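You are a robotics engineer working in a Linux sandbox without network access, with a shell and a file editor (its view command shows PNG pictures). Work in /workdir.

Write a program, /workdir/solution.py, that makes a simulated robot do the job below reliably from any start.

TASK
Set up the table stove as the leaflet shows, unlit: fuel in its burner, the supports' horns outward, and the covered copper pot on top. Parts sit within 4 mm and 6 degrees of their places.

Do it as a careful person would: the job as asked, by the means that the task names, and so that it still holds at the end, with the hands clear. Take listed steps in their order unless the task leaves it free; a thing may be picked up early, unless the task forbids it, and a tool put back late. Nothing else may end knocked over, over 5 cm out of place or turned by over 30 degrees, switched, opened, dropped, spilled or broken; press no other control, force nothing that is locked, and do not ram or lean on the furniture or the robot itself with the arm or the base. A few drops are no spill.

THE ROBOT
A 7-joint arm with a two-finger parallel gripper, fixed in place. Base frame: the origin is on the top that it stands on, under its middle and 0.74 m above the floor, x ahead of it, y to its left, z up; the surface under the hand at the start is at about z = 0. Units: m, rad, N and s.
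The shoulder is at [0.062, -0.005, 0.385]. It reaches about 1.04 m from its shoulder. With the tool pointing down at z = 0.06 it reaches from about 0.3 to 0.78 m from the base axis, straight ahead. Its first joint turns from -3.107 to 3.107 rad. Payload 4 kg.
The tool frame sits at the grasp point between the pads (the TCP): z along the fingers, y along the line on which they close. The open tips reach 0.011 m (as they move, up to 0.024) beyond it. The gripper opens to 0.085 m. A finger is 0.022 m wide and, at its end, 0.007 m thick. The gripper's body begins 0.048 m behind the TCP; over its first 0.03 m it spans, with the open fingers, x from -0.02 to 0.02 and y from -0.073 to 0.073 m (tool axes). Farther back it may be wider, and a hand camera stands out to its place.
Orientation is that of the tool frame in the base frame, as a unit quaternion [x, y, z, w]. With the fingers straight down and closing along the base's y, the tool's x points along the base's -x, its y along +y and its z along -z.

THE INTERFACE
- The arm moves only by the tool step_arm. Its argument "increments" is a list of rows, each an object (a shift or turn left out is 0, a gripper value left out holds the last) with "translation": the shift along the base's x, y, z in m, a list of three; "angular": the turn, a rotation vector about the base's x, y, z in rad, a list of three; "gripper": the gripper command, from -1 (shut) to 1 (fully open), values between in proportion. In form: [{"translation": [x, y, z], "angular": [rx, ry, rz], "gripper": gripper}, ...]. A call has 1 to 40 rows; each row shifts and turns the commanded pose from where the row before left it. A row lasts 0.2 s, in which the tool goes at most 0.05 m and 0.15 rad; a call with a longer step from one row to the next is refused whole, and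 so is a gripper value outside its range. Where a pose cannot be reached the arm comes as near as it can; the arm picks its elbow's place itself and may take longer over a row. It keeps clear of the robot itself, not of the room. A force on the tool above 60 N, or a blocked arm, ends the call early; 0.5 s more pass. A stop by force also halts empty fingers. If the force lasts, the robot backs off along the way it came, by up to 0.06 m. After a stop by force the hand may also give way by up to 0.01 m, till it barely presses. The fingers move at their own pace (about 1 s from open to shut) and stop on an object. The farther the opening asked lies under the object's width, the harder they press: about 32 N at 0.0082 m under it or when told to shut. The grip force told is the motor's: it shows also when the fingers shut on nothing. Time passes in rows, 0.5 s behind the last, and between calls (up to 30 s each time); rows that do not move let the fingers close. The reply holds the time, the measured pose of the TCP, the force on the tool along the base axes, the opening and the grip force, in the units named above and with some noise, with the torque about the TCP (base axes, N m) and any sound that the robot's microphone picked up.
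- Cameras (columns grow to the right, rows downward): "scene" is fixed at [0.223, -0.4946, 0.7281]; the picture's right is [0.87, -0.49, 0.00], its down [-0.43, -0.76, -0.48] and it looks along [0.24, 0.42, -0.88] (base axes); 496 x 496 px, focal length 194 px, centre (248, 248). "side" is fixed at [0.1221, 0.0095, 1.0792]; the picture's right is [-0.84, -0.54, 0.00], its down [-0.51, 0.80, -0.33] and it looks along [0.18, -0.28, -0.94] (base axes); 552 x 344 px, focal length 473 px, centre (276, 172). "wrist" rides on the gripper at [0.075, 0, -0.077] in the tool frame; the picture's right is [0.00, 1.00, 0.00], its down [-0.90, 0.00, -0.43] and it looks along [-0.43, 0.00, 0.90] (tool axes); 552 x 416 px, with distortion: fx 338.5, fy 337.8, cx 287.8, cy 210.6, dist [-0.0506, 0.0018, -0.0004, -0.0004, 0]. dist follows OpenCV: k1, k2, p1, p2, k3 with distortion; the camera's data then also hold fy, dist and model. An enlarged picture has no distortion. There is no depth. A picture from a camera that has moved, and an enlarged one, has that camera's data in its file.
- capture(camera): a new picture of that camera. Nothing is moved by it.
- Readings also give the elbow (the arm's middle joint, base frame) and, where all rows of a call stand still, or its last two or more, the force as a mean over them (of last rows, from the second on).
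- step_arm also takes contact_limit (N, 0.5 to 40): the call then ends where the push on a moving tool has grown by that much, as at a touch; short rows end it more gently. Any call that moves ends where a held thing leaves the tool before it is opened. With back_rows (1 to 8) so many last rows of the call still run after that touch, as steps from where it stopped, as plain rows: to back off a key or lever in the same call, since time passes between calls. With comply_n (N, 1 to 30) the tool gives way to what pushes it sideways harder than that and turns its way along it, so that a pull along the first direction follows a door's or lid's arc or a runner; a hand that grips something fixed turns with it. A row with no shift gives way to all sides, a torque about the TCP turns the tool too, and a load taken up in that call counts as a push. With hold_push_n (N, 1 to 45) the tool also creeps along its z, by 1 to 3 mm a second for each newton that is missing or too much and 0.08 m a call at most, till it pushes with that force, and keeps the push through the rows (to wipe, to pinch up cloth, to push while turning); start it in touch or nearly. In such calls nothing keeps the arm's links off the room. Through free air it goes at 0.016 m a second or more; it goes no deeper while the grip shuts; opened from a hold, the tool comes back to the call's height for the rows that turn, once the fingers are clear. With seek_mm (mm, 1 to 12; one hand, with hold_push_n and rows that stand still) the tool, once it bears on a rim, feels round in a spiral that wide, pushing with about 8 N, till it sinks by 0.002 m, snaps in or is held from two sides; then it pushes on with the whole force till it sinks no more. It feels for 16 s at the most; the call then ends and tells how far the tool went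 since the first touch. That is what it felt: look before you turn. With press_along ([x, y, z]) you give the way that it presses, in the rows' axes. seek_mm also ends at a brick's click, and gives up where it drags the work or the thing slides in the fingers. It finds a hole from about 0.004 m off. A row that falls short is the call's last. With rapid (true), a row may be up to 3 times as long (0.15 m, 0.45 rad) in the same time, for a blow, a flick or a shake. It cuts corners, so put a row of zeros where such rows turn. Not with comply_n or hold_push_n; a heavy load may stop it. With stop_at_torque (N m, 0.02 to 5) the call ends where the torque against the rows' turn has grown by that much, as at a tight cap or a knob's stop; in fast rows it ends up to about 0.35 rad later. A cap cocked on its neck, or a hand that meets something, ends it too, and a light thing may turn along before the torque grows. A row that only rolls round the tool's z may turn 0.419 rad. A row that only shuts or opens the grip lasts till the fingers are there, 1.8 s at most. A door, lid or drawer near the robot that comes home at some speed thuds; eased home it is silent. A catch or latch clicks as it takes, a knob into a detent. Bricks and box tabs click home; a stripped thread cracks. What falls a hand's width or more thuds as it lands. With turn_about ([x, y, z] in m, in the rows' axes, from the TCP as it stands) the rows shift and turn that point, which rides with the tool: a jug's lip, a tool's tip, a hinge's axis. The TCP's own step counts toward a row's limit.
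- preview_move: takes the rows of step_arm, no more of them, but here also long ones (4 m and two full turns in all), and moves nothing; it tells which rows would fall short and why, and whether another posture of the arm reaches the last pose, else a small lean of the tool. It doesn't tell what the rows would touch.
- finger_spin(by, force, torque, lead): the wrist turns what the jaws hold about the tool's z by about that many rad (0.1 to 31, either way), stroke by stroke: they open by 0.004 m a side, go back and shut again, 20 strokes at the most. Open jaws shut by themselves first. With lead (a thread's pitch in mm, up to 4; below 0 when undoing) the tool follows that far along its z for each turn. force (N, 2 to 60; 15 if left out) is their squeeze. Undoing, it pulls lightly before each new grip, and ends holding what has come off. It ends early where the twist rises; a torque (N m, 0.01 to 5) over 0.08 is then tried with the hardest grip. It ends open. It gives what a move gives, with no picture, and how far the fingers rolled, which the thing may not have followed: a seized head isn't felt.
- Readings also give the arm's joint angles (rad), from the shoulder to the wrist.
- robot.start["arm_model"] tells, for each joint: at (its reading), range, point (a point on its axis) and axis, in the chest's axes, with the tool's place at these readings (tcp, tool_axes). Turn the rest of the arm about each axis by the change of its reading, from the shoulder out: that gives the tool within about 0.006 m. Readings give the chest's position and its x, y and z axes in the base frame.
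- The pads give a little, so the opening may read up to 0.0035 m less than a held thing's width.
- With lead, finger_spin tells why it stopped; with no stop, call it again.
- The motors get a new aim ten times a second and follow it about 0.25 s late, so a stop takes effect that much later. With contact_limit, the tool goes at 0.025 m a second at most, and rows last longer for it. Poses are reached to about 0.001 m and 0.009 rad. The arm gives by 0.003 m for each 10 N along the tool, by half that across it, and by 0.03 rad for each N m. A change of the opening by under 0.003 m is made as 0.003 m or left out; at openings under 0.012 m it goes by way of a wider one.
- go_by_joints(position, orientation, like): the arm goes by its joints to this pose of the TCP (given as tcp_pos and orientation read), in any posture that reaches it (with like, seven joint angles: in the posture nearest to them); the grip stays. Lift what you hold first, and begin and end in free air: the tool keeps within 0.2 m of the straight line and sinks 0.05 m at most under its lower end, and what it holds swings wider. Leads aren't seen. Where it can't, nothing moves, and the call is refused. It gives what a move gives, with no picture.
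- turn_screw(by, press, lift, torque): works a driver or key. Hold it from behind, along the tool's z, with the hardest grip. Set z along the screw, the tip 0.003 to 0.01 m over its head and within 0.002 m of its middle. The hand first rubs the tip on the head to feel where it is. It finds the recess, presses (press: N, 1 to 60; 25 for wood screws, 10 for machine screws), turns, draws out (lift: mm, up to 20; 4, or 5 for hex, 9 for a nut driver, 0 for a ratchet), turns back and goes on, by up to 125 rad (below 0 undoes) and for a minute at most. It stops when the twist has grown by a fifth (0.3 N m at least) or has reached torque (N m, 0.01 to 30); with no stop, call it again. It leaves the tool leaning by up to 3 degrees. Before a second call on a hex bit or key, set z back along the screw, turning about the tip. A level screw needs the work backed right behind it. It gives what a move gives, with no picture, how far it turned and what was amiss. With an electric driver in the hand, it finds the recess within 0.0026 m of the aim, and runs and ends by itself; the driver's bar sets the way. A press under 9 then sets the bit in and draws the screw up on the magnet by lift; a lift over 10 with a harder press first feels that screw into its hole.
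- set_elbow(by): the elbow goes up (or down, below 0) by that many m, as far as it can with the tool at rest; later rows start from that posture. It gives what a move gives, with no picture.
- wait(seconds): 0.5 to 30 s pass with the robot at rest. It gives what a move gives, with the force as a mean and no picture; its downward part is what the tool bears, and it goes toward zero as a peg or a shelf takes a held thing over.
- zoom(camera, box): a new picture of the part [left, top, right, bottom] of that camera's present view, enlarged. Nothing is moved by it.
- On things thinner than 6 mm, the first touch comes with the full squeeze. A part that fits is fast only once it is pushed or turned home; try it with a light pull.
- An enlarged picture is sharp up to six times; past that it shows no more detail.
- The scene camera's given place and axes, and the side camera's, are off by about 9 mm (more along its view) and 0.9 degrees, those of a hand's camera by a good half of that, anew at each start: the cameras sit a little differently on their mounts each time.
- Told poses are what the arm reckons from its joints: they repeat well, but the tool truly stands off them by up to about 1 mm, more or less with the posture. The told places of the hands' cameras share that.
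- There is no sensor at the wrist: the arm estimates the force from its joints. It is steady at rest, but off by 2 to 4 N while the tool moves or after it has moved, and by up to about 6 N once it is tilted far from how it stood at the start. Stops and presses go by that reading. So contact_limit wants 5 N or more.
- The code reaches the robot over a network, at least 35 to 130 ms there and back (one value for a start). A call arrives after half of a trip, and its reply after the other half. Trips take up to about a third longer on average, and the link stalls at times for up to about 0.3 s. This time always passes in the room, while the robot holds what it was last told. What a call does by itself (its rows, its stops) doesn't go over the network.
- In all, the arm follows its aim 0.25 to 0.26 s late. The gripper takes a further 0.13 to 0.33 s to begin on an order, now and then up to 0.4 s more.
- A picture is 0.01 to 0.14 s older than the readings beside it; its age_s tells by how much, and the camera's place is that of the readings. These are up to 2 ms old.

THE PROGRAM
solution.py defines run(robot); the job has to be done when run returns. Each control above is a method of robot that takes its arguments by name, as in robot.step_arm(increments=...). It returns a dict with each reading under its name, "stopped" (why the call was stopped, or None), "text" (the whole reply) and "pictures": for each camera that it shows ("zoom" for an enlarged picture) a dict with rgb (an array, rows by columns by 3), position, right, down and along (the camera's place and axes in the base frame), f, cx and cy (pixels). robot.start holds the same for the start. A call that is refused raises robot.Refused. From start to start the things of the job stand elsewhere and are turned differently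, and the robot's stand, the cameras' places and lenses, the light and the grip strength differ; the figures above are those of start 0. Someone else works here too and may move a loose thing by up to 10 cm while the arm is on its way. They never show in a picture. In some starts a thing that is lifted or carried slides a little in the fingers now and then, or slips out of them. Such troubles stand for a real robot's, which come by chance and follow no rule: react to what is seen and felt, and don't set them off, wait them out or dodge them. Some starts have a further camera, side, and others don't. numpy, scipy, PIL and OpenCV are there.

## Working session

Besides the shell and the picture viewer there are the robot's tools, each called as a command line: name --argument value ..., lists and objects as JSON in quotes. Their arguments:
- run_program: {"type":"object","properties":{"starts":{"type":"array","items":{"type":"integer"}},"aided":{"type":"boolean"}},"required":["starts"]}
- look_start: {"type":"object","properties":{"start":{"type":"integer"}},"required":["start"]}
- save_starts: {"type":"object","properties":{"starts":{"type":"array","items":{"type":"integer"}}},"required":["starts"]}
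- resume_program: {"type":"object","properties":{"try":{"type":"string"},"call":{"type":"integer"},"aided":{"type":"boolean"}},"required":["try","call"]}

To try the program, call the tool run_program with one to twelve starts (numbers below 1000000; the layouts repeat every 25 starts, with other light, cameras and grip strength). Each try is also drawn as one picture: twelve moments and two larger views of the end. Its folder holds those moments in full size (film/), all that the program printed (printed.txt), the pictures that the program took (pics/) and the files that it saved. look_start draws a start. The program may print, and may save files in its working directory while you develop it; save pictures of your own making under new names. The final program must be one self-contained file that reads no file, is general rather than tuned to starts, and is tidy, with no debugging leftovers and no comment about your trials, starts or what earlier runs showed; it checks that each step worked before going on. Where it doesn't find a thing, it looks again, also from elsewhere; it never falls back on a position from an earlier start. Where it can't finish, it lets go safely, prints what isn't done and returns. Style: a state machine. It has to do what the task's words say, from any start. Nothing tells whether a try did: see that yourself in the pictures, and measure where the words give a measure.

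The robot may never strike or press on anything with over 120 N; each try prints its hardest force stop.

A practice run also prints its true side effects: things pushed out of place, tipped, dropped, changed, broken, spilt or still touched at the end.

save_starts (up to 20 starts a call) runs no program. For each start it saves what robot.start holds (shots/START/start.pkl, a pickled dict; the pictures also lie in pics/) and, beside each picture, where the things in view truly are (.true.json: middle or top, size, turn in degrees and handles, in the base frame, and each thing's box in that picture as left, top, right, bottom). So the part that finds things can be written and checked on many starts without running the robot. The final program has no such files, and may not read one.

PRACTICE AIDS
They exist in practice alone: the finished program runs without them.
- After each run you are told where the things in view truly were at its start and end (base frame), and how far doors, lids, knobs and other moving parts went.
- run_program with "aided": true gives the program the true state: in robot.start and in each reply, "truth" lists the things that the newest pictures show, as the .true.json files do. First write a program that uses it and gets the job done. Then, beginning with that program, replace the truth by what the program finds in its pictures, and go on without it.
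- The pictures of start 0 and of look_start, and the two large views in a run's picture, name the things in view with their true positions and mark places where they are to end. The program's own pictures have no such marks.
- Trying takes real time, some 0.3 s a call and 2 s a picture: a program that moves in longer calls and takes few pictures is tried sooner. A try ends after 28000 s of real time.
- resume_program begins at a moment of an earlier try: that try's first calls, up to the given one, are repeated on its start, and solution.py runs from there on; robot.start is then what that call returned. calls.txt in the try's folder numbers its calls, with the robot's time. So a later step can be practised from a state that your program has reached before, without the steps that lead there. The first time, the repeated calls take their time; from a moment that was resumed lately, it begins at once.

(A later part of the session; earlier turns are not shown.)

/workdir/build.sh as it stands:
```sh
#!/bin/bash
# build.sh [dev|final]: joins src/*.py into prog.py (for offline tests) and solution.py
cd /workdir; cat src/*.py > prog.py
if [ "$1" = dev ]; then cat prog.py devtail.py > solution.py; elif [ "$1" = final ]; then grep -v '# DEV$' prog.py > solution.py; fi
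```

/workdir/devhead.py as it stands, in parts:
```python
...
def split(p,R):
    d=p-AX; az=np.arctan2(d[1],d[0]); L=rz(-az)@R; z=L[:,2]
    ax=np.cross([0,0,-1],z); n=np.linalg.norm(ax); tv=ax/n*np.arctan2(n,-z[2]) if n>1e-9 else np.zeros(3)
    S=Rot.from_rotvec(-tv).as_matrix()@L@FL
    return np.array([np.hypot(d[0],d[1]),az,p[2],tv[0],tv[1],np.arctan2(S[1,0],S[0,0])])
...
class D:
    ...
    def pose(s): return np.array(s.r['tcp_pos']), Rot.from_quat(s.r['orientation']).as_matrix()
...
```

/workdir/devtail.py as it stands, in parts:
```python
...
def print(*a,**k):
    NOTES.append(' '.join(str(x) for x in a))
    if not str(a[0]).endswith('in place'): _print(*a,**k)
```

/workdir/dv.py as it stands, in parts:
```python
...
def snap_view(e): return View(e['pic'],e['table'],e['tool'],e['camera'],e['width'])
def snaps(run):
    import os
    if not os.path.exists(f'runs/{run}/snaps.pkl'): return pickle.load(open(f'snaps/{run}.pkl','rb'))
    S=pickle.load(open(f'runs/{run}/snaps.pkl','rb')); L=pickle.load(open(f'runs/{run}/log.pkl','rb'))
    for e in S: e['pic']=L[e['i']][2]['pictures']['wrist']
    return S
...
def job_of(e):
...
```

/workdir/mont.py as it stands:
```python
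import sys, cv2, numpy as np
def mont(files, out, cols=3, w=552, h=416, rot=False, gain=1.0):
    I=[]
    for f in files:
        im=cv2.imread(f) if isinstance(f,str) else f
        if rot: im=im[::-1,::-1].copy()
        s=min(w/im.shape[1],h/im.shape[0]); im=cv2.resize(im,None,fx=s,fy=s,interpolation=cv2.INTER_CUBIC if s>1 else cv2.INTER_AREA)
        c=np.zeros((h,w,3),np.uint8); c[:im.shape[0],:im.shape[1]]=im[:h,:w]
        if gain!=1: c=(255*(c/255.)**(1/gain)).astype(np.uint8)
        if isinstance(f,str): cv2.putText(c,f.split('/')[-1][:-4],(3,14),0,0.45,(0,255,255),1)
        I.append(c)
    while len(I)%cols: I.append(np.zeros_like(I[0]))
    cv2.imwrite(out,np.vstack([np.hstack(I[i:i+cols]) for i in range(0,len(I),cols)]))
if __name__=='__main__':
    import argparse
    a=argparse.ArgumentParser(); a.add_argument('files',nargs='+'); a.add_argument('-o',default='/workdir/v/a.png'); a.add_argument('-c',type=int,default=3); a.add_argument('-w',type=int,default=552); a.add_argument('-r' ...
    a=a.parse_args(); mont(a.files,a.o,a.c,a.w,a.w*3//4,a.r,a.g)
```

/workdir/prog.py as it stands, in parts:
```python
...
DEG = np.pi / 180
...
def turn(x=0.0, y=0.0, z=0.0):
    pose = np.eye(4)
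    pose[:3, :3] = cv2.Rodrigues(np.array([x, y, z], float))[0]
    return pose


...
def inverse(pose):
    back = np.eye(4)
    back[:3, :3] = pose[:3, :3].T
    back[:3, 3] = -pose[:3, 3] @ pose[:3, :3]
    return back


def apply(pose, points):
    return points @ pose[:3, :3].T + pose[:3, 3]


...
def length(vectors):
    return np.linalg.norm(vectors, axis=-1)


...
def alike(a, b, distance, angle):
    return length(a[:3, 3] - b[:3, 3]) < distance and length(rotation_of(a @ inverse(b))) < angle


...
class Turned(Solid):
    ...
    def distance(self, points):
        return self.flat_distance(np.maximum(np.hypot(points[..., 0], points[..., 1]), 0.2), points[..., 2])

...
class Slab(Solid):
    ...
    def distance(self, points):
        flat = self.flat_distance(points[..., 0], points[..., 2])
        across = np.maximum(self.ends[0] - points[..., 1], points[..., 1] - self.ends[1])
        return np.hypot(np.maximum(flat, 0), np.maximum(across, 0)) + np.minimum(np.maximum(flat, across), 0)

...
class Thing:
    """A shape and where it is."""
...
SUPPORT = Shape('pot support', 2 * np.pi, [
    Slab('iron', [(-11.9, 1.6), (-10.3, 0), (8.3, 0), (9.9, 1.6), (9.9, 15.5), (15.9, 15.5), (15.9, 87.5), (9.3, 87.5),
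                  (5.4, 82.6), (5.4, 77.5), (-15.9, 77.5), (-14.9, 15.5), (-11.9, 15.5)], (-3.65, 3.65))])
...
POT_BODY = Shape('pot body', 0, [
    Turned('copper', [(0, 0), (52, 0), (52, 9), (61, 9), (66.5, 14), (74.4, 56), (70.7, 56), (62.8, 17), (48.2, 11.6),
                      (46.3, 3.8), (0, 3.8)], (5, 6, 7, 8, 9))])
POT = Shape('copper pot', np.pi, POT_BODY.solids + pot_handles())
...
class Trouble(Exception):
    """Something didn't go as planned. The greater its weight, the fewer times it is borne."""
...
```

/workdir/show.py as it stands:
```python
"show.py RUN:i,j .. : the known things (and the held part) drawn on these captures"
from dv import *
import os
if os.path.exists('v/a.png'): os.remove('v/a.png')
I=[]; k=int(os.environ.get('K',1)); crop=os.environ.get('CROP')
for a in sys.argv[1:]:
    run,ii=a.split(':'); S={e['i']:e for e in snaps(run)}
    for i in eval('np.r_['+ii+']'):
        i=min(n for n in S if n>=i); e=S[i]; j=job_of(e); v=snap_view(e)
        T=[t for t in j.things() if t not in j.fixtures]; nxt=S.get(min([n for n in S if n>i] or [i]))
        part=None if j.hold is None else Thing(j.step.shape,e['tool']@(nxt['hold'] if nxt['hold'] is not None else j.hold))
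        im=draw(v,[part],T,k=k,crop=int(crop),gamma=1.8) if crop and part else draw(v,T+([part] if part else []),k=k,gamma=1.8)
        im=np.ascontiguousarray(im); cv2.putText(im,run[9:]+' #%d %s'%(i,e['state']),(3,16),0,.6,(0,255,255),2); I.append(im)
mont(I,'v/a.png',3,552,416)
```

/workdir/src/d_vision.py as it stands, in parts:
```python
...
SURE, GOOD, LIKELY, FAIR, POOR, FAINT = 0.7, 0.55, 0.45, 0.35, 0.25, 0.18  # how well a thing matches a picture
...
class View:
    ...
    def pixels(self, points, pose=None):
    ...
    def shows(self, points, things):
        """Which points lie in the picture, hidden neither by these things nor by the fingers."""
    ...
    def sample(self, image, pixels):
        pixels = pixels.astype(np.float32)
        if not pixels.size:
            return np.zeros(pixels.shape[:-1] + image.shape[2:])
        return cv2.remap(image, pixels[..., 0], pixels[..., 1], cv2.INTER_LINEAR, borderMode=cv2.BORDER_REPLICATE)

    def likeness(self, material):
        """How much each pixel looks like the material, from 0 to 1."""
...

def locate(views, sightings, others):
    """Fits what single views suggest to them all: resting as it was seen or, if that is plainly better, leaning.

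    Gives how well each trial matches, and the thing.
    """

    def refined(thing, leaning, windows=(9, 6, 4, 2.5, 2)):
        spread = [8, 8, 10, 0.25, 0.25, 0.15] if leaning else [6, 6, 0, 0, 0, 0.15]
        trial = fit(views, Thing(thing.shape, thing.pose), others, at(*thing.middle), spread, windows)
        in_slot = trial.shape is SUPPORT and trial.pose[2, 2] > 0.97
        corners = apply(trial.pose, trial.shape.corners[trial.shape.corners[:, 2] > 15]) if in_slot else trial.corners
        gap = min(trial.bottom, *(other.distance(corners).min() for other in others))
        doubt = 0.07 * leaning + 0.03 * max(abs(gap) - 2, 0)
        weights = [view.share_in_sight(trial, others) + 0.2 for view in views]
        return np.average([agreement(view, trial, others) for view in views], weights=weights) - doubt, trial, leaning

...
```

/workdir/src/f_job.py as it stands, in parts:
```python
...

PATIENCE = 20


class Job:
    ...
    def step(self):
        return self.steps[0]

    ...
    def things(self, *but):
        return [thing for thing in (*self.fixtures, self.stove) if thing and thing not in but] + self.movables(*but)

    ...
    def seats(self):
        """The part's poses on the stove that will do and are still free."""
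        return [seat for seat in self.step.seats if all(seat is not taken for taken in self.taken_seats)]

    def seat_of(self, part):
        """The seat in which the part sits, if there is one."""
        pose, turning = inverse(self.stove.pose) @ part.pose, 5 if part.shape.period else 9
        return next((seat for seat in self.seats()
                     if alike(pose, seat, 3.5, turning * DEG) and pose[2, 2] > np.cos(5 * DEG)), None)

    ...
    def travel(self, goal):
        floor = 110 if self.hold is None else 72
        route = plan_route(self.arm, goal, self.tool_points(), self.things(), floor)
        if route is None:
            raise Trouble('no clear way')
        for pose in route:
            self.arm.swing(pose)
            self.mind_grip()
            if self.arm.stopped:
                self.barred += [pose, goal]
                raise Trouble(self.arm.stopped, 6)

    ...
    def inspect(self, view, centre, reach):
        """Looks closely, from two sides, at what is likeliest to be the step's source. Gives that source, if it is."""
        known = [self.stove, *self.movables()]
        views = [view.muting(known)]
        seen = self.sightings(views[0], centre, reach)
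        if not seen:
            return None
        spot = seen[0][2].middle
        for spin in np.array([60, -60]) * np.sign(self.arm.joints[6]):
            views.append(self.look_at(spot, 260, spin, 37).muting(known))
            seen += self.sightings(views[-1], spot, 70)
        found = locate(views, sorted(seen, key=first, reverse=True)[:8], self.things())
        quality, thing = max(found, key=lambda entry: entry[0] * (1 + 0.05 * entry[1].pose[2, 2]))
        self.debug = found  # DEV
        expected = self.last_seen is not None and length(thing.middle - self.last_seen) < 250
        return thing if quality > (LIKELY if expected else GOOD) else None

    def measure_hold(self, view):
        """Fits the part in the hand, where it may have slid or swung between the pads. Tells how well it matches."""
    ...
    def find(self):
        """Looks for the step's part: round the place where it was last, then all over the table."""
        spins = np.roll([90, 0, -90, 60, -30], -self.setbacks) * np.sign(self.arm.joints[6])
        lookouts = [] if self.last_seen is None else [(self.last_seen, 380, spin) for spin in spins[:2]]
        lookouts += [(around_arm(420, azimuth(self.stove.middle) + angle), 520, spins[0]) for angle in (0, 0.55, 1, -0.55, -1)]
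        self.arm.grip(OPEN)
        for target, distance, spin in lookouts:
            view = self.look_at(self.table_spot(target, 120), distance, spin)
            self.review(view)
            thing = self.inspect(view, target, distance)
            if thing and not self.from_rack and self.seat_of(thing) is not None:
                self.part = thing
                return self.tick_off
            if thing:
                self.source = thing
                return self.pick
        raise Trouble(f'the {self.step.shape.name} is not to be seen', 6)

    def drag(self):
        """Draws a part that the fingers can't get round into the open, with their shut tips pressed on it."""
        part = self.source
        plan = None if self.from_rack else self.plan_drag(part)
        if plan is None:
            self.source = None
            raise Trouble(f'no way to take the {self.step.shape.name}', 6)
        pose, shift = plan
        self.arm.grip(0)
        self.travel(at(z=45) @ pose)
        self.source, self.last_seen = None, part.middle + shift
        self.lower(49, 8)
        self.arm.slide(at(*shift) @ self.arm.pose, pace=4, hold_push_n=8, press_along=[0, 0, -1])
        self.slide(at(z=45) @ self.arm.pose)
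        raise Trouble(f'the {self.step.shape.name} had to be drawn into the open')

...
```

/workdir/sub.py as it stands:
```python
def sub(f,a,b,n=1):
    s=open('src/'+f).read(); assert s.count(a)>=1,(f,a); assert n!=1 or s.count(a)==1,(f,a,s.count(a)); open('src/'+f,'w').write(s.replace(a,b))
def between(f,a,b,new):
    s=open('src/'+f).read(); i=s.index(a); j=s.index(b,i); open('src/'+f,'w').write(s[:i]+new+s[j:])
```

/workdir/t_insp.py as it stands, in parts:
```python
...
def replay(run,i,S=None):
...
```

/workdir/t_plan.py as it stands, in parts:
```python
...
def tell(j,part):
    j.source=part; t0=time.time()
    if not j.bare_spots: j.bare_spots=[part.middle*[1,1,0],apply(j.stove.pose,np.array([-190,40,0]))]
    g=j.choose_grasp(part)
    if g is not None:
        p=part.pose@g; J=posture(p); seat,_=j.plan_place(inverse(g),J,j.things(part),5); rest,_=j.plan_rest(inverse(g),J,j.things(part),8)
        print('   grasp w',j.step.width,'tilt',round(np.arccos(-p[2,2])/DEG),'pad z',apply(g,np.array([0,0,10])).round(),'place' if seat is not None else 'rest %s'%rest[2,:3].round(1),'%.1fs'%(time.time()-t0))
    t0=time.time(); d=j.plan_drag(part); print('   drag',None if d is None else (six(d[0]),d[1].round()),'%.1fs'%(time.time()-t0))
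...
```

View /workdir/v/a.png

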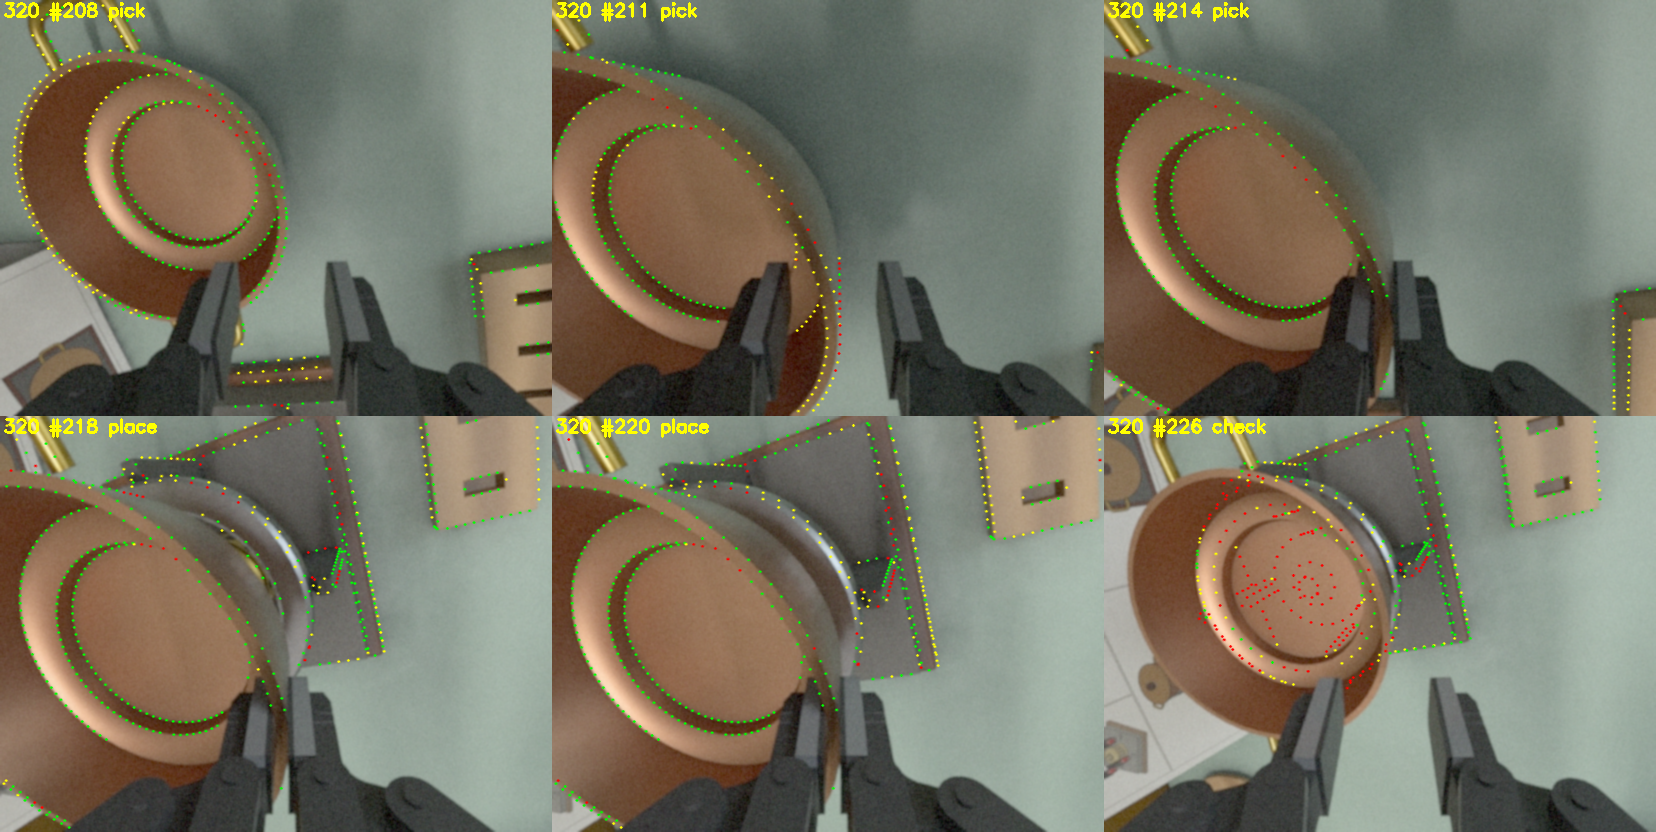

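```bash
cd /workdir; tail -12 runs/019_start300/notes.txt | cut -c1-120; cat > t_hand5.py <<'E'
from dv import *
import glob,os
core=np.vstack([h.core(2) for h in POT.solids[1:]])
for run in sorted(os.path.basename(d) for d in glob.glob('runs/01[789]*')):
    try: S=snaps(run)
    except Exception: continue
    out=[]
    for e,nx in zip(S,S[1:]):
        if e['step']=='copper pot' and e['hold'] is not None and nx['hold'] is not None:
            j=job_of(e); v=snap_view(e); pot=Thing(POT,e['tool']@nx['hold'])
            A=np.arange(-20,20.1,.5); poses=[pot.pose@turn(z=a*DEG) for a in A]
            P=np.array([apply(p,core) for p in poses])
            shown=v.shows(P.reshape(-1,3),[Thing(POT_BODY,pot.pose),*j.things()]).reshape(P.shape[:2])
            b=v.sample(v.likeness('brass'),v.pixels(P))
            sc=((b-0.5*b[shown].mean()-0.25)*shown).mean(1) if shown.any() else 0*A
            sc=np.convolve(sc,[1,2,3,2,1],'same')/9
            out.append('%d:%+.1f(%.2f,%.2f)'%(e['i'],A[sc.argmax()],sc.max(),shown[40].mean()))
    if out: print(run[1:3],run[9:],*out)
E
python3 t_hand5.py
```

```text
#343 hold [-0.2, 0.0, -0.3, -0.1, -0.0, 0.0] q 0.90 w 29.6 kept 0.88 slid 0.90
#343 picked wooden pot lid 0.81 [1.1, 0.1, 0.0, 0.0, -0.0, 0.0]
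#348 hold [-0.3, 0.1, 1.3, -3.5, 0.3, 0.0] q 0.88 w 29.6 kept 0.40 slid 0.88
   stove [0.2, -0.5, 0.1, 0.0, 0.0, -0.0] q 0.77
#350 hold [-0.0, -0.2, 0.0, -0.3, 0.0, 0.0] q 0.85 w 29.6 kept 0.85 slid 0.85
   stove [0.1, 0.1, 0.1, 0.1, 0.0, 0.0] q 0.74
#352 at [-0.4, -0.2, 11.7, 0.0, 0.5, 0.1]
#353 touch [0.0, -0.5, 2.8]
#353 at [-0.2, -0.9, 0.1, -0.0, 0.4, 0.1]
#356 check [0.0, -0.1, 0.2, -0.2, -0.1, -0.0] [0.89 0.91]
wooden pot lid: in place
The stove is set up.
17 227 353:-1.0(0.01,0.00) 357:-1.0(0.01,0.00)
17 231 353:-0.5(0.18,0.64) 357:-0.5(0.14,0.64)
17 233 310:-0.5(0.11,0.17) 314:-0.5(0.12,0.17)
18 226 325:-18.0(0.00,0.00) 329:+19.5(0.01,0.00)
18 229 342:-20.0(-0.05,0.50) 346:-20.0(-0.06,0.52) 349:-20.0(-0.06,0.52)
18 237 291:+0.0(0.06,0.10) 296:-1.0(0.05,0.10)
18 242 328:-14.5(0.00,0.00) 332:-14.5(0.00,0.00)
18 244 526:+20.0(-0.07,0.62) 530:-20.0(-0.07,0.62)
19 300 320:+1.5(0.00,0.00) 323:+2.0(0.01,0.00)
19 301 219:-20.0(0.00,0.00) 223:-20.0(0.00,0.00)
19 303 212:+0.0(0.01,0.01) 217:-3.0(0.01,0.01)
19 304 236:+0.5(0.21,0.50) 240:+0.5(0.23,0.50)
19 307 236:+3.0(0.00,0.00) 240:+2.5(0.00,0.00)
19 309 239:+1.5(0.11,0.27) 243:+1.0(0.10,0.27)
19 313 221:+0.5(0.26,0.50) 225:+0.5(0.26,0.50)
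19 315 214:-12.5(0.00,0.00) 218:-12.5(0.00,0.00)
19 317 219:-20.0(0.00,0.00) 224:-20.0(0.00,0.00)
19 319 212:-20.0(0.00,0.00) 216:+15.0(0.00,0.00)
19 320 214:-0.5(0.04,0.08) 218:-4.5(0.04,0.09)
19 321 219:-1.0(0.05,0.10) 223:+0.0(0.05,0.10)
```

```bash
cd /workdir; python3 - <<'E'
from sub import *
sub('f_job.py',"""        pose, turning = inverse(self.stove.pose) @ part.pose, 5 if part.shape.period else 9
        return next((seat for seat in self.seats()
                     if alike(pose, seat, 3.5, turning * DEG) and pose[2, 2] > np.cos(5 * DEG)), None)""",
"""        pose, turning = inverse(self.stove.pose) @ part.pose, {POT: 3, SUPPORT: 5}.get(part.shape, 9)
        return next((seat for seat in self.seats()
                     if alike(pose, seat, 3, turning * DEG) and pose[2, 2] > np.cos(5 * DEG)), None)""")
E
./build.sh dev; cat t_insp.py; grep -n 'found' runs/018_start248/notes.txt runs/018_start240/notes.txt runs/018_start235/notes.txt | cut -c1-120; cat t_plan.py
```

```text
"t_insp.py RUN:i,j : replays the inspection that ended at call i"
from dv import *
import os
if os.path.exists('v/a.png'): os.remove('v/a.png')
def replay(run,i,S=None):
    S=S or snaps(run); k=max(n for n,e in enumerate(S) if e['i']<=i); E=S[k-2:k+1]; j=job_of(E[1]); t0=time.time()
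    V=[snap_view(e).muting([j.stove,*j.movables()]) for e in E]
    aim=V[0].eye+V[0].pose[:3,2]*V[0].eye[2]/-V[0].pose[2,2]
    seen=j.sightings(V[0],aim,380)
    if not seen: print(run,i,'nothing'); return j,None,V
    spot=seen[0][2].middle
    for v in V[1:]: seen+=j.sightings(v,spot,70)
    R=sorted(locate(V,sorted(seen,key=first,reverse=True)[:8],j.things()),key=first,reverse=True); U=[]
    for q,t in R:
        if len(U)<2 and not any(alike(t.pose,u.pose,8,.3) for u in U): U.append(t); print(run,i,round(q,2),t.middle.round(),t.pose[2,:3].round(2),round(heading(t.pose)/DEG),[(round(float(x.edge_match(t,j.things())),2),round(float(x.colour_match(t,j.things())[0][0]),2)) for x in V],'%.1fs'%(time.time()-t0))
    return j,R[0][1],V
if __name__=='__main__':
    I=[]
    for a in sys.argv[1:]:
        run,ii=a.split(':'); S=snaps(run)
        for i in ii.split(','):
            j,t,V=replay(run,int(i),S)
            if t: I+=[draw(x,[t],j.things(),k=3,crop=50) for x in V]
    if I: mont(I,'v/a.png',6,270,270)
runs/018_start248/notes.txt:1:camera [-1.3, 3.7, -6.0, -0.3, -0.4, -0.3] found 7
runs/018_start248/notes.txt:19:#62 found ['0.84 319 155 13 up 0.00 0.00 1.00']
runs/018_start248/notes.txt:44:#126 not found ['0.21 677 105 66 up -0.04 -0.06 1.00']
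runs/018_start248/notes.txt:45:#132 not found ['0.26 675 101 47 up 0.03 0.02 1.00']
runs/018_start248/notes.txt:46:#140 not found ['0.19 659 94 25 up 0.03 1.00 -0.07']
runs/018_start248/notes.txt:47:#147 not found ['0.33 -303 306 44 up 0.00 0.00 1.00']
runs/018_start248/notes.txt:48:#148 REFUSED go_by_joints it found no way there; nothing moved [ 1.51  0.19 -0.    1.65 -
runs/018_start248/notes.txt:49:#154 not found ['0.40 -312 280 15 up -1.00 0.00 0.00']
runs/018_start248/notes.txt:50:#162 not found ['0.22 677 104 44 up 0.00 0.00 1.00']
runs/018_start248/notes.txt:51:#170 not found ['0.24 678 104 44 up 0.00 0.00 1.00']
runs/018_start248/notes.txt:53:#180 not found ['0.20 520 240 49 up -1.00 0.00 0.00']
runs/018_start248/notes.txt:54:#186 not found ['0.25 507 244 37 up 0.00 1.00 0.00']
runs/018_start248/notes.txt:55:#194 not found ['0.13 173 177 44 up 0.00 0.00 1.00']
runs/018_start248/notes.txt:56:#201 not found ['0.35 -315 284 3 up 0.00 1.00 0.00']
runs/018_start248/notes.txt:57:#207 not found ['0.38 -318 309 15 up -1.00 0.00 0.00']
runs/018_start248/notes.txt:58:#216 not found ['0.23 135 170 15 up -1.00 0.00 -0.00']
runs/018_start248/notes.txt:59:#224 not found ['0.21 131 175 15 up -1.00 0.00 0.00']
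runs/018_start248/notes.txt:61:#234 not found ['0.30 677 104 47 up -0.07 -0.01 1.00']
runs/018_start248/notes.txt:62:#241 not found ['0.20 521 219 49 up -1.00 0.00 0.00']
runs/018_start248/notes.txt:63:#248 not found ['0.15 163 172 44 up 0.00 0.00 1.00']
runs/018_start248/notes.txt:64:#256 not found ['0.18 453 270 37 up 0.00 1.00 0.00']
runs/018_start248/notes.txt:65:#266 not found ['0.18 -157 135 15 up 1.00 -0.00 0.00']
runs/018_start248/notes.txt:66:#274 not found ['0.14 149 165 33 up -1.00 0.07 0.03']
runs/018_start248/notes.txt:67:#282 not found ['0.20 661 105 44 up 0.00 0.00 1.00']
runs/018_start248/notes.txt:69:#290 not found ['0.19 677 109 63 up -0.01 -0.01 1.00']
runs/018_start248/notes.txt:70:#299 not found ['0.17 677 108 62 up 0.05 -0.01 1.00']
runs/018_start248/notes.txt:71:#307 not found ['0.17 657 88 44 up 0.00 0.00 1.00']
runs/018_start248/notes.txt:72:#309 REFUSED go_by_joints it found no way there; nothing moved [ 1.52  0.39  0.    1.46  
runs/018_start248/notes.txt:73:#316 not found ['0.08 212 257 44 up 0.00 0.00 1.00']
runs/018_start248/notes.txt:74:#323 not found ['0.39 -251 310 3 up 0.00 1.00 0.00']
runs/018_start248/notes.txt:75:#330 not found ['0.18 132 185 15 up 1.00 0.00 0.00']
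runs/018_start248/notes.txt:76:#338 not found ['0.16 128 184 15 up -1.00 0.00 0.00']
runs/018_start240/notes.txt:1:camera [1.3, 0.9, -1.0, 0.5, -0.4, 0.3] found 7
runs/018_start240/notes.txt:40:#124 found ['0.60 5 -455 62 up 0.00 0.00 1.00']
runs/018_start240/notes.txt:46:#147 not found ['0.28 54 -227 30 up -0.94 -0.18 -0.28']
runs/018_start240/notes.txt:47:#153 not found ['0.39 58 -217 26 up -0.89 -0.08 0.45']
runs/018_start240/notes.txt:48:#160 not found ['0.19 8 -485 49 up 1.00 -0.00 0.00']
runs/018_start240/notes.txt:49:#167 not found ['0.30 59 -223 38 up 1.00 -0.08 -0.06']
runs/018_start240/notes.txt:50:#175 not found ['0.36 58 -214 30 up -0.94 0.23 -0.24']
runs/018_start240/notes.txt:51:#182 not found ['0.20 -3 -498 49 up 1.00 0.00 0.00']
runs/018_start240/notes.txt:52:#188 not found ['0.28 -192 -317 15 up -1.00 0.00 0.00']
runs/018_start240/notes.txt:54:#198 not found ['0.20 44 -231 23 up 0.05 1.00 0.04']
runs/018_start240/notes.txt:55:#204 not found ['0.32 41 -234 35 up 0.98 0.07 0.17']
runs/018_start240/notes.txt:56:#210 not found ['0.23 8 -500 69 up 0.00 0.00 1.00']
runs/018_start240/notes.txt:57:#217 not found ['0.26 50 -227 35 up -0.99 -0.07 0.13']
runs/018_start240/notes.txt:58:#223 not found ['0.24 54 -222 22 up -0.03 1.00 0.02']
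runs/018_start240/notes.txt:59:#230 not found ['0.25 13 -485 37 up -0.00 1.00 -0.00']
runs/018_start240/notes.txt:60:#236 not found ['0.29 -13 -490 49 up 1.00 0.00 0.00']
runs/018_start240/notes.txt:62:#245 not found ['0.25 58 -221 29 up -0.95 -0.17 -0.27']
runs/018_start240/notes.txt:63:#251 not found ['0.31 48 -228 37 up 1.00 0.05 0.07']
runs/018_start240/notes.txt:64:#259 not found ['0.21 7 -479 77 up 0.00 0.00 1.00']
runs/018_start240/notes.txt:65:#267 not found ['0.32 62 -209 24 up 0.95 0.21 0.23']
runs/018_start240/notes.txt:66:#275 not found ['0.27 62 -212 28 up -0.94 0.12 -0.33']
runs/018_start240/notes.txt:67:#283 not found ['0.26 -5 -490 49 up -1.00 0.00 0.00']
runs/018_start240/notes.txt:68:#291 not found ['0.20 58 -221 35 up 0.98 -0.14 -0.12']
runs/018_start240/notes.txt:70:#299 not found ['0.44 55 -221 28 up 0.91 0.05 0.41']
runs/018_start240/notes.txt:71:#307 not found ['0.26 -25 -445 77 up 0.00 0.00 1.00']
runs/018_start240/notes.txt:72:#315 not found ['0.30 54 -224 34 up 0.98 0.05 0.17']
runs/018_start240/notes.txt:73:#323 not found ['0.35 51 -222 23 up -0.01 1.00 -0.05']
runs/018_start240/notes.txt:74:#331 not found ['0.34 56 -215 26 up 0.95 -0.11 -0.31']
runs/018_start240/notes.txt:75:#339 not found ['0.25 52 -232 27 up 0.94 -0.19 0.29']
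runs/018_start240/notes.txt:76:#346 not found ['0.17 -192 -323 15 up 1.00 0.00 0.00']
runs/018_start235/notes.txt:1:camera [-0.1, 1.1, -1.9, 0.7, -0.0, -0.1] found 7
runs/018_start235/notes.txt:28:#80 found ['0.90 391 -264 26 up 0.00 0.00 1.00']
runs/018_start235/notes.txt:53:#144 found ['0.70 173 -615 19 up -0.02 0.95 -0.31']
runs/018_start235/notes.txt:56:#158 found ['0.70 198 -603 14 up 0.02 0.97 -0.25']
runs/018_start235/notes.txt:60:#173 found ['0.81 236 -586 3 up 0.00 1.00 0.00']
runs/018_start235/notes.txt:80:#239 found ['0.79 248 -603 3 up 0.00 1.00 0.00']
runs/018_start235/notes.txt:83:#255 found ['0.81 218 -613 3 up 0.00 1.00 0.00']
runs/018_start235/notes.txt:87:#269 found ['0.73 217 -646 3 up 0.00 1.00 0.00']
runs/018_start235/notes.txt:91:#284 found ['0.81 213 -618 3 up 0.00 1.00 0.00']
runs/018_start235/notes.txt:95:#298 found ['0.73 211 -647 3 up 0.00 1.00 0.00']
runs/018_start235/notes.txt:98:#314 found ['0.78 221 -622 3 up 0.00 1.00 0.00']
runs/018_start235/notes.txt:102:#328 found ['0.71 206 -650 3 up 0.00 1.00 0.00']
runs/018_start235/notes.txt:105:#343 found ['0.78 215 -624 3 up 0.00 1.00 0.00']
runs/018_start235/notes.txt:109:#358 found ['0.82 226 -598 3 up 0.00 1.00 0.00']
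runs/018_start235/notes.txt:116:#398 found ['0.84 390 -263 3 up 0.00 1.00 0.00']
from dv import *
import glob
def tell(j,part):
    j.source=part; t0=time.time()
    if not j.bare_spots: j.bare_spots=[part.middle*[1,1,0],apply(j.stove.pose,np.array([-190,40,0]))]
    g=j.choose_grasp(part)
    if g is not None:
        p=part.pose@g; J=posture(p); seat,_=j.plan_place(inverse(g),J,j.things(part),5); rest,_=j.plan_rest(inverse(g),J,j.things(part),8)
        print('   grasp w',j.step.width,'tilt',round(np.arccos(-p[2,2])/DEG),'pad z',apply(g,np.array([0,0,10])).round(),'place' if seat is not None else 'rest %s'%rest[2,:3].round(1),'%.1fs'%(time.time()-t0))
    t0=time.time(); d=j.plan_drag(part); print('   drag',None if d is None else (six(d[0]),d[1].round()),'%.1fs'%(time.time()-t0))
if __name__=='__main__':
  for f in sorted(glob.glob('snaps/pose_*.pk')):
    run,p,pose=pickle.load(open(f,'rb')); S={e['i']:e for e in snaps(run)}; e=S[min(i for i in S if S[i]['state']=='find' and i>=int(p.split('+')[0]))]
    j=job_of(e); print(run,p); tell(j,Thing(j.step.shape,pose))
```

```bash
cd /workdir; timeout 560 python3 t_insp.py 018_start248:126,132,234 018_start240:147,153,299 2>&1 | cut -c1-170
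```

```text
018_start248 126 0.49 [648. 109.  56.] [0.29 0.55 0.78] 49 [(0.64, 0.92), (0.79, 0.73), (0.67, 0.44)] 37.5s
018_start248 126 0.36 [649. 110.  57.] [-0.32 -0.55  0.77] -131 [(0.48, 0.88), (0.6, 0.69), (0.51, 0.45)] 37.5s
018_start248 132 0.39 [648. 109.  56.] [0.29 0.55 0.78] 49 [(0.61, 0.72), (0.75, 0.78), (0.47, 0.43)] 45.1s
018_start248 132 0.29 [649. 109.  57.] [-0.31 -0.55  0.78] -131 [(0.46, 0.7), (0.52, 0.63), (0.38, 0.53)] 45.1s
018_start248 234 0.48 [676. 110.  51.] [0.   0.11 0.99] 60 [(0.56, 0.62), (0.51, 0.57), (0.69, 0.64)] 43.2s
018_start248 234 0.44 [648. 109.  56.] [0.29 0.55 0.78] 49 [(0.63, 0.72), (0.75, 0.78), (0.59, 0.49)] 43.2s
018_start240 147 0.49 [  51. -220.   31.] [-0.86  0.27 -0.42] -169 [(0.78, 0.61), (0.69, 0.73), (0.58, 0.4)] 46.2s
018_start240 147 0.44 [  49. -221.   32.] [ 0.85 -0.29 -0.43] 8 [(0.64, 0.6), (0.68, 0.76), (0.63, 0.31)] 46.2s
018_start240 153 0.42 [  58. -217.   27.] [-0.89 -0.09  0.44] -146 [(0.69, 0.64), (0.51, 0.45), (0.48, 0.64)] 34.3s
018_start240 153 0.31 [  59. -215.   25.] [0.88 0.11 0.46] 32 [(0.62, 0.62), (0.45, 0.53), (0.53, 0.71)] 34.3s
018_start240 299 0.47 [  47. -224.   33.] [ 0.85 -0.27 -0.46] 13 [(0.71, 0.69), (0.57, 0.27), (0.73, 0.75)] 52.4s
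018_start240 299 0.44 [  48. -224.   34.] [-0.82  0.27 -0.5 ] -164 [(0.71, 0.66), (0.42, 0.3), (0.65, 0.76)] 52.4s
```

View /workdir/v/a.png

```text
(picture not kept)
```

```bash
cd /workdir; grep -c 'POT: 3' src/f_job.py; python3 - <<'E'
from sub import *
sub('d_vision.py',"""        doubt = 0.07 * leaning + 0.03 * max(abs(gap) - 2, 0)
""","""        known = trial.shape is SUPPORT and min(other.distance(trial.middle) for other in others) < 0
        doubt = 0.07 * leaning + 0.03 * max(abs(gap) - 2, 0) + 0.3 * known
""")
sub('f_job.py',"""        expected = self.last_seen is not None and length(thing.middle - self.last_seen) < 250
        return thing if quality > (LIKELY if expected else GOOD) else None
""","""        expected = self.last_seen is not None and length(thing.middle - self.last_seen) < 250
        least = GOOD if not expected else LIKELY if self.setbacks < GRAVE else FAIR
        return thing if quality > least else None
""")
sub('f_job.py',"PATIENCE = 20\n","GRAVE, PATIENCE = 6, 20  # the weight of a grave setback, and of all that are borne in one step\n")
sub('f_job.py',"raise Trouble(self.arm.stopped, 6)","raise Trouble(self.arm.stopped, GRAVE)")
sub('f_job.py',"is not to be seen', 6)","is not to be seen', GRAVE)")
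sub('f_job.py',"{self.step.shape.name}', 6)","{self.step.shape.name}', GRAVE)")
E
./build.sh dev; cat > t_lean.py <<'E'
from t_insp import *
from t_plan import tell
for a in sys.argv[1:]:
    run,ii=a.split(':'); S=snaps(run)
    for i in ii.split(','):
        j,t,V=replay(run,int(i),S)
        if t: pickle.dump((run,i,t.pose),open(f'snaps/pose_{run}_{i}.pk','wb')); tell(j,t)
E
(timeout 550 python3 t_lean.py 018_start248:126,234 > s1.log 2>&1 &  timeout 550 python3 t_lean.py 018_start240:147,299 > s2.log 2>&1; wait); cut -c1-150 s1.log s2.log
```

```text
1
018_start248 126 0.49 [648. 109.  56.] [0.29 0.55 0.78] 49 [(0.64, 0.92), (0.79, 0.73), (0.67, 0.44)] 35.9s
018_start248 126 0.36 [649. 110.  57.] [-0.32 -0.55  0.77] -131 [(0.48, 0.88), (0.6, 0.69), (0.51, 0.45)] 35.9s
   grasp w 32 tilt 20 pad z [-0.  3. 37.] rest [0. 0. 1.] 1.8s
   drag (array([648.3, 109.1,  88.2,  68.9, 166.3,   0. ]), array([-35., -49.,   0.])) 1.2s
018_start248 234 0.48 [676. 110.  51.] [0.   0.11 0.99] 60 [(0.56, 0.62), (0.51, 0.57), (0.69, 0.64)] 43.0s
018_start248 234 0.44 [648. 109.  56.] [0.29 0.55 0.78] 49 [(0.63, 0.72), (0.75, 0.78), (0.59, 0.49)] 43.0s
   grasp w 32 tilt 7 pad z [ 0. -0. 72.] place 0.3s
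   drag (array([ 679.1,   97.9,  110.5, -125.6,   96.4,   33.7]), array([-35., -49.,   0.])) 1.1s
018_start240 147 0.49 [  51. -220.   31.] [-0.86  0.27 -0.42] -169 [(0.78, 0.61), (0.69, 0.73), (0.58, 0.4)] 50.0s
018_start240 147 0.44 [  49. -221.   32.] [ 0.85 -0.29 -0.43] 8 [(0.64, 0.6), (0.68, 0.76), (0.63, 0.31)] 50.0s
   grasp w 7.5 tilt 19 pad z [-4. -0. 50.] rest [-1.  0.  0.] 1.2s
   drag (array([  59.5, -228.7,   72.5, -151.2,   62.6,   40.5]), array([58., 16.,  0.])) 0.9s
018_start240 299 0.47 [  47. -224.   33.] [ 0.85 -0.27 -0.46] 13 [(0.71, 0.69), (0.57, 0.27), (0.73, 0.75)] 47.8s
018_start240 299 0.44 [  48. -224.   34.] [-0.82  0.27 -0.5 ] -164 [(0.71, 0.66), (0.42, 0.3), (0.65, 0.76)] 47.8s
   grasp w 7.5 tilt 20 pad z [ 4.  0. 50.] rest [ 1. -0.  0.] 1.1s
   drag (array([  50.4, -229.1,   74.2, -148.4,   85.7,   19.5]), array([58., 16.,  0.])) 0.8s
```

```bash
cd /workdir; python3 - <<'E'
from sub import *
sub('d_vision.py',"""        known = trial.shape is SUPPORT and min(other.distance(trial.middle) for other in others) < 0
        doubt = 0.07 * leaning + 0.03 * max(abs(gap) - 2, 0) + 0.3 * known
""","""        doubt = 0.07 * leaning + 0.03 * max(abs(gap) - 2, 0) + 0.3 * is_counted(trial, others)
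""")
sub('d_vision.py',"""def locate(views, sightings, others):""",'''def is_counted(thing, others):
    """Whether the thing stands where one of its kind is known to stand as a part of another thing."""
    return any(length(apply(other.pose @ solid.pose, thing.shape.middle) - thing.middle) < 12 for other in others
               for solid in other.shape.solids if isinstance(solid, Moved) and solid.solid is thing.shape.solids[0])


def locate(views, sightings, others):''')
E
./build.sh dev; timeout 300 python3 t_lean.py 018_start248:234 | cut -c1-150; sed -n 50,120p runs/018_start235/notes.txt | grep -v 'stove \[\| at \[' | cut -c1-120
```

```text
018_start248 234 0.44 [648. 109.  56.] [0.29 0.55 0.78] 49 [(0.63, 0.72), (0.75, 0.78), (0.59, 0.49)] 45.1s
018_start248 234 0.34 [649. 109.  57.] [-0.3  -0.54  0.78] -131 [(0.52, 0.69), (0.55, 0.63), (0.43, 0.49)] 45.1s
   grasp w 32 tilt 20 pad z [ 0.  3. 37.] rest [0. 0. 1.] 1.7s
   drag (array([648.3, 109.3,  87.2, 178.5, -23.5,  -0. ]), array([-35., -49.,   0.])) 1.2s
#132 picked pot support 0.74 [0.1, -0.2, -0.0, 0.0, -0.0, 0.0]
#133 PRACTICE DROP pot support [-172.1, -157.3, 81.0]
place: the pot support has slipped
#144 found ['0.70 173 -615 19 up -0.02 0.95 -0.31']
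#144 no grasp
drag: the pot support had to be drawn into the open
#158 found ['0.70 198 -603 14 up 0.02 0.97 -0.25']
#158 no grasp
#161 touch [-1.7, 2.7, 1.6]
drag: the pot support had to be drawn into the open
#173 found ['0.81 236 -586 3 up 0.00 1.00 0.00']
#182 hold [0.0, -0.3, -2.6, -0.2, 2.0, -0.0] q 0.81 w 31.6 kept 0.45 slid 0.81
#182 picked pot support 0.63 [-0.1, -0.1, 0.0, 0.0, -0.0, 0.2]
#187 touch [-0.8, 2.4, 1.3]
regrasp: the pot support has to be taken anew
#201 hold [0.1, 0.3, 0.2, 0.2, -0.0, -0.5] q 0.82 w 32.0 kept 0.81 slid 0.82
#201 picked pot support 0.87 [0.1, -0.6, 0.1, -0.0, -0.0, 0.0]
#206 hold [-0.4, -0.5, -0.3, 0.2, -0.0, -0.2] q 0.77 w 32.0 kept 0.77 slid 0.77
#208 hold [-0.1, -0.2, -0.0, -0.0, -0.0, -0.0] q 0.79 w 32.0 kept 0.71 slid 0.79
#214 touch [0.7, 4.3, 0.4]
#217 check [-0.4, 1.8, -0.0, -0.7, -0.0, -0.2] [0.9  0.29]
pot support: in place
#227 hold [-0.1, 0.5, -0.7, 0.7, 0.3, 0.2] q 0.84 w 32.0 kept 0.61 slid 0.84
#227 picked pot support 0.72 [0.6, -0.3, -0.0, -0.0, 0.0, -0.0]
#229 PRACTICE DROP pot support [-15.4, -83.8, 71.8]
place: the pot support has slipped
#239 found ['0.79 248 -603 3 up 0.00 1.00 0.00']
#239 no grasp
drag: the pot support had to be drawn into the open
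#255 found ['0.81 218 -613 3 up 0.00 1.00 0.00']
#255 no grasp
#258 touch [1.2, 0.8, 2.8]
drag: the pot support had to be drawn into the open
#269 found ['0.73 217 -646 3 up 0.00 1.00 0.00']
#269 no grasp
#272 touch [-0.6, 1.8, 0.3]
drag: the pot support had to be drawn into the open
#284 found ['0.81 213 -618 3 up 0.00 1.00 0.00']
#284 no grasp
#287 touch [0.4, 2.1, 1.9]
drag: the pot support had to be drawn into the open
#298 found ['0.73 211 -647 3 up 0.00 1.00 0.00']
#298 no grasp
drag: the pot support had to be drawn into the open
#314 found ['0.78 221 -622 3 up 0.00 1.00 0.00']
#314 no grasp
#317 touch [-0.5, 2.3, 1.5]
drag: the pot support had to be drawn into the open
#328 found ['0.71 206 -650 3 up 0.00 1.00 0.00']
#328 no grasp
drag: the pot support had to be drawn into the open
#343 found ['0.78 215 -624 3 up 0.00 1.00 0.00']
#343 no grasp
#346 touch [0.4, 1.0, 0.9]
drag: the pot support had to be drawn into the open
#358 found ['0.82 226 -598 3 up 0.00 1.00 0.00']
#369 hold [-0.0, -0.1, -0.1, 0.3, -0.0, -0.0] q 0.66 w 31.2 kept 0.66 slid 0.66
#369 picked pot support 0.55 [-0.4, 0.0, 0.1, 0.0, 0.0, 0.0]
#373 touch [-1.2, 0.1, 2.2]
regrasp: the pot support has to be taken anew
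#386 step_arm stopped: stopped in row 4: the held thing left the tool; the commanded pose is now the measured one 0.0
pick: stopped in row 4: the held thing left the tool; the commanded pose is now the measured one
#398 found ['0.84 390 -263 3 up 0.00 1.00 0.00']
#407 hold [-0.0, 0.1, 0.0, -0.2, -0.0, 0.2] q 0.79 w 32.0 kept 0.75 slid 0.79
#407 picked pot support 0.83 [0.2, -0.5, 0.1, -0.2, -0.0, 0.3]
#412 touch [-2.1, 1.3, 2.1]
regrasp: the pot support has to be taken anew
```

```bash
cd /workdir; python3 show.py 018_start235:239,255,269,284,343,358
```

```text
(no output)
```

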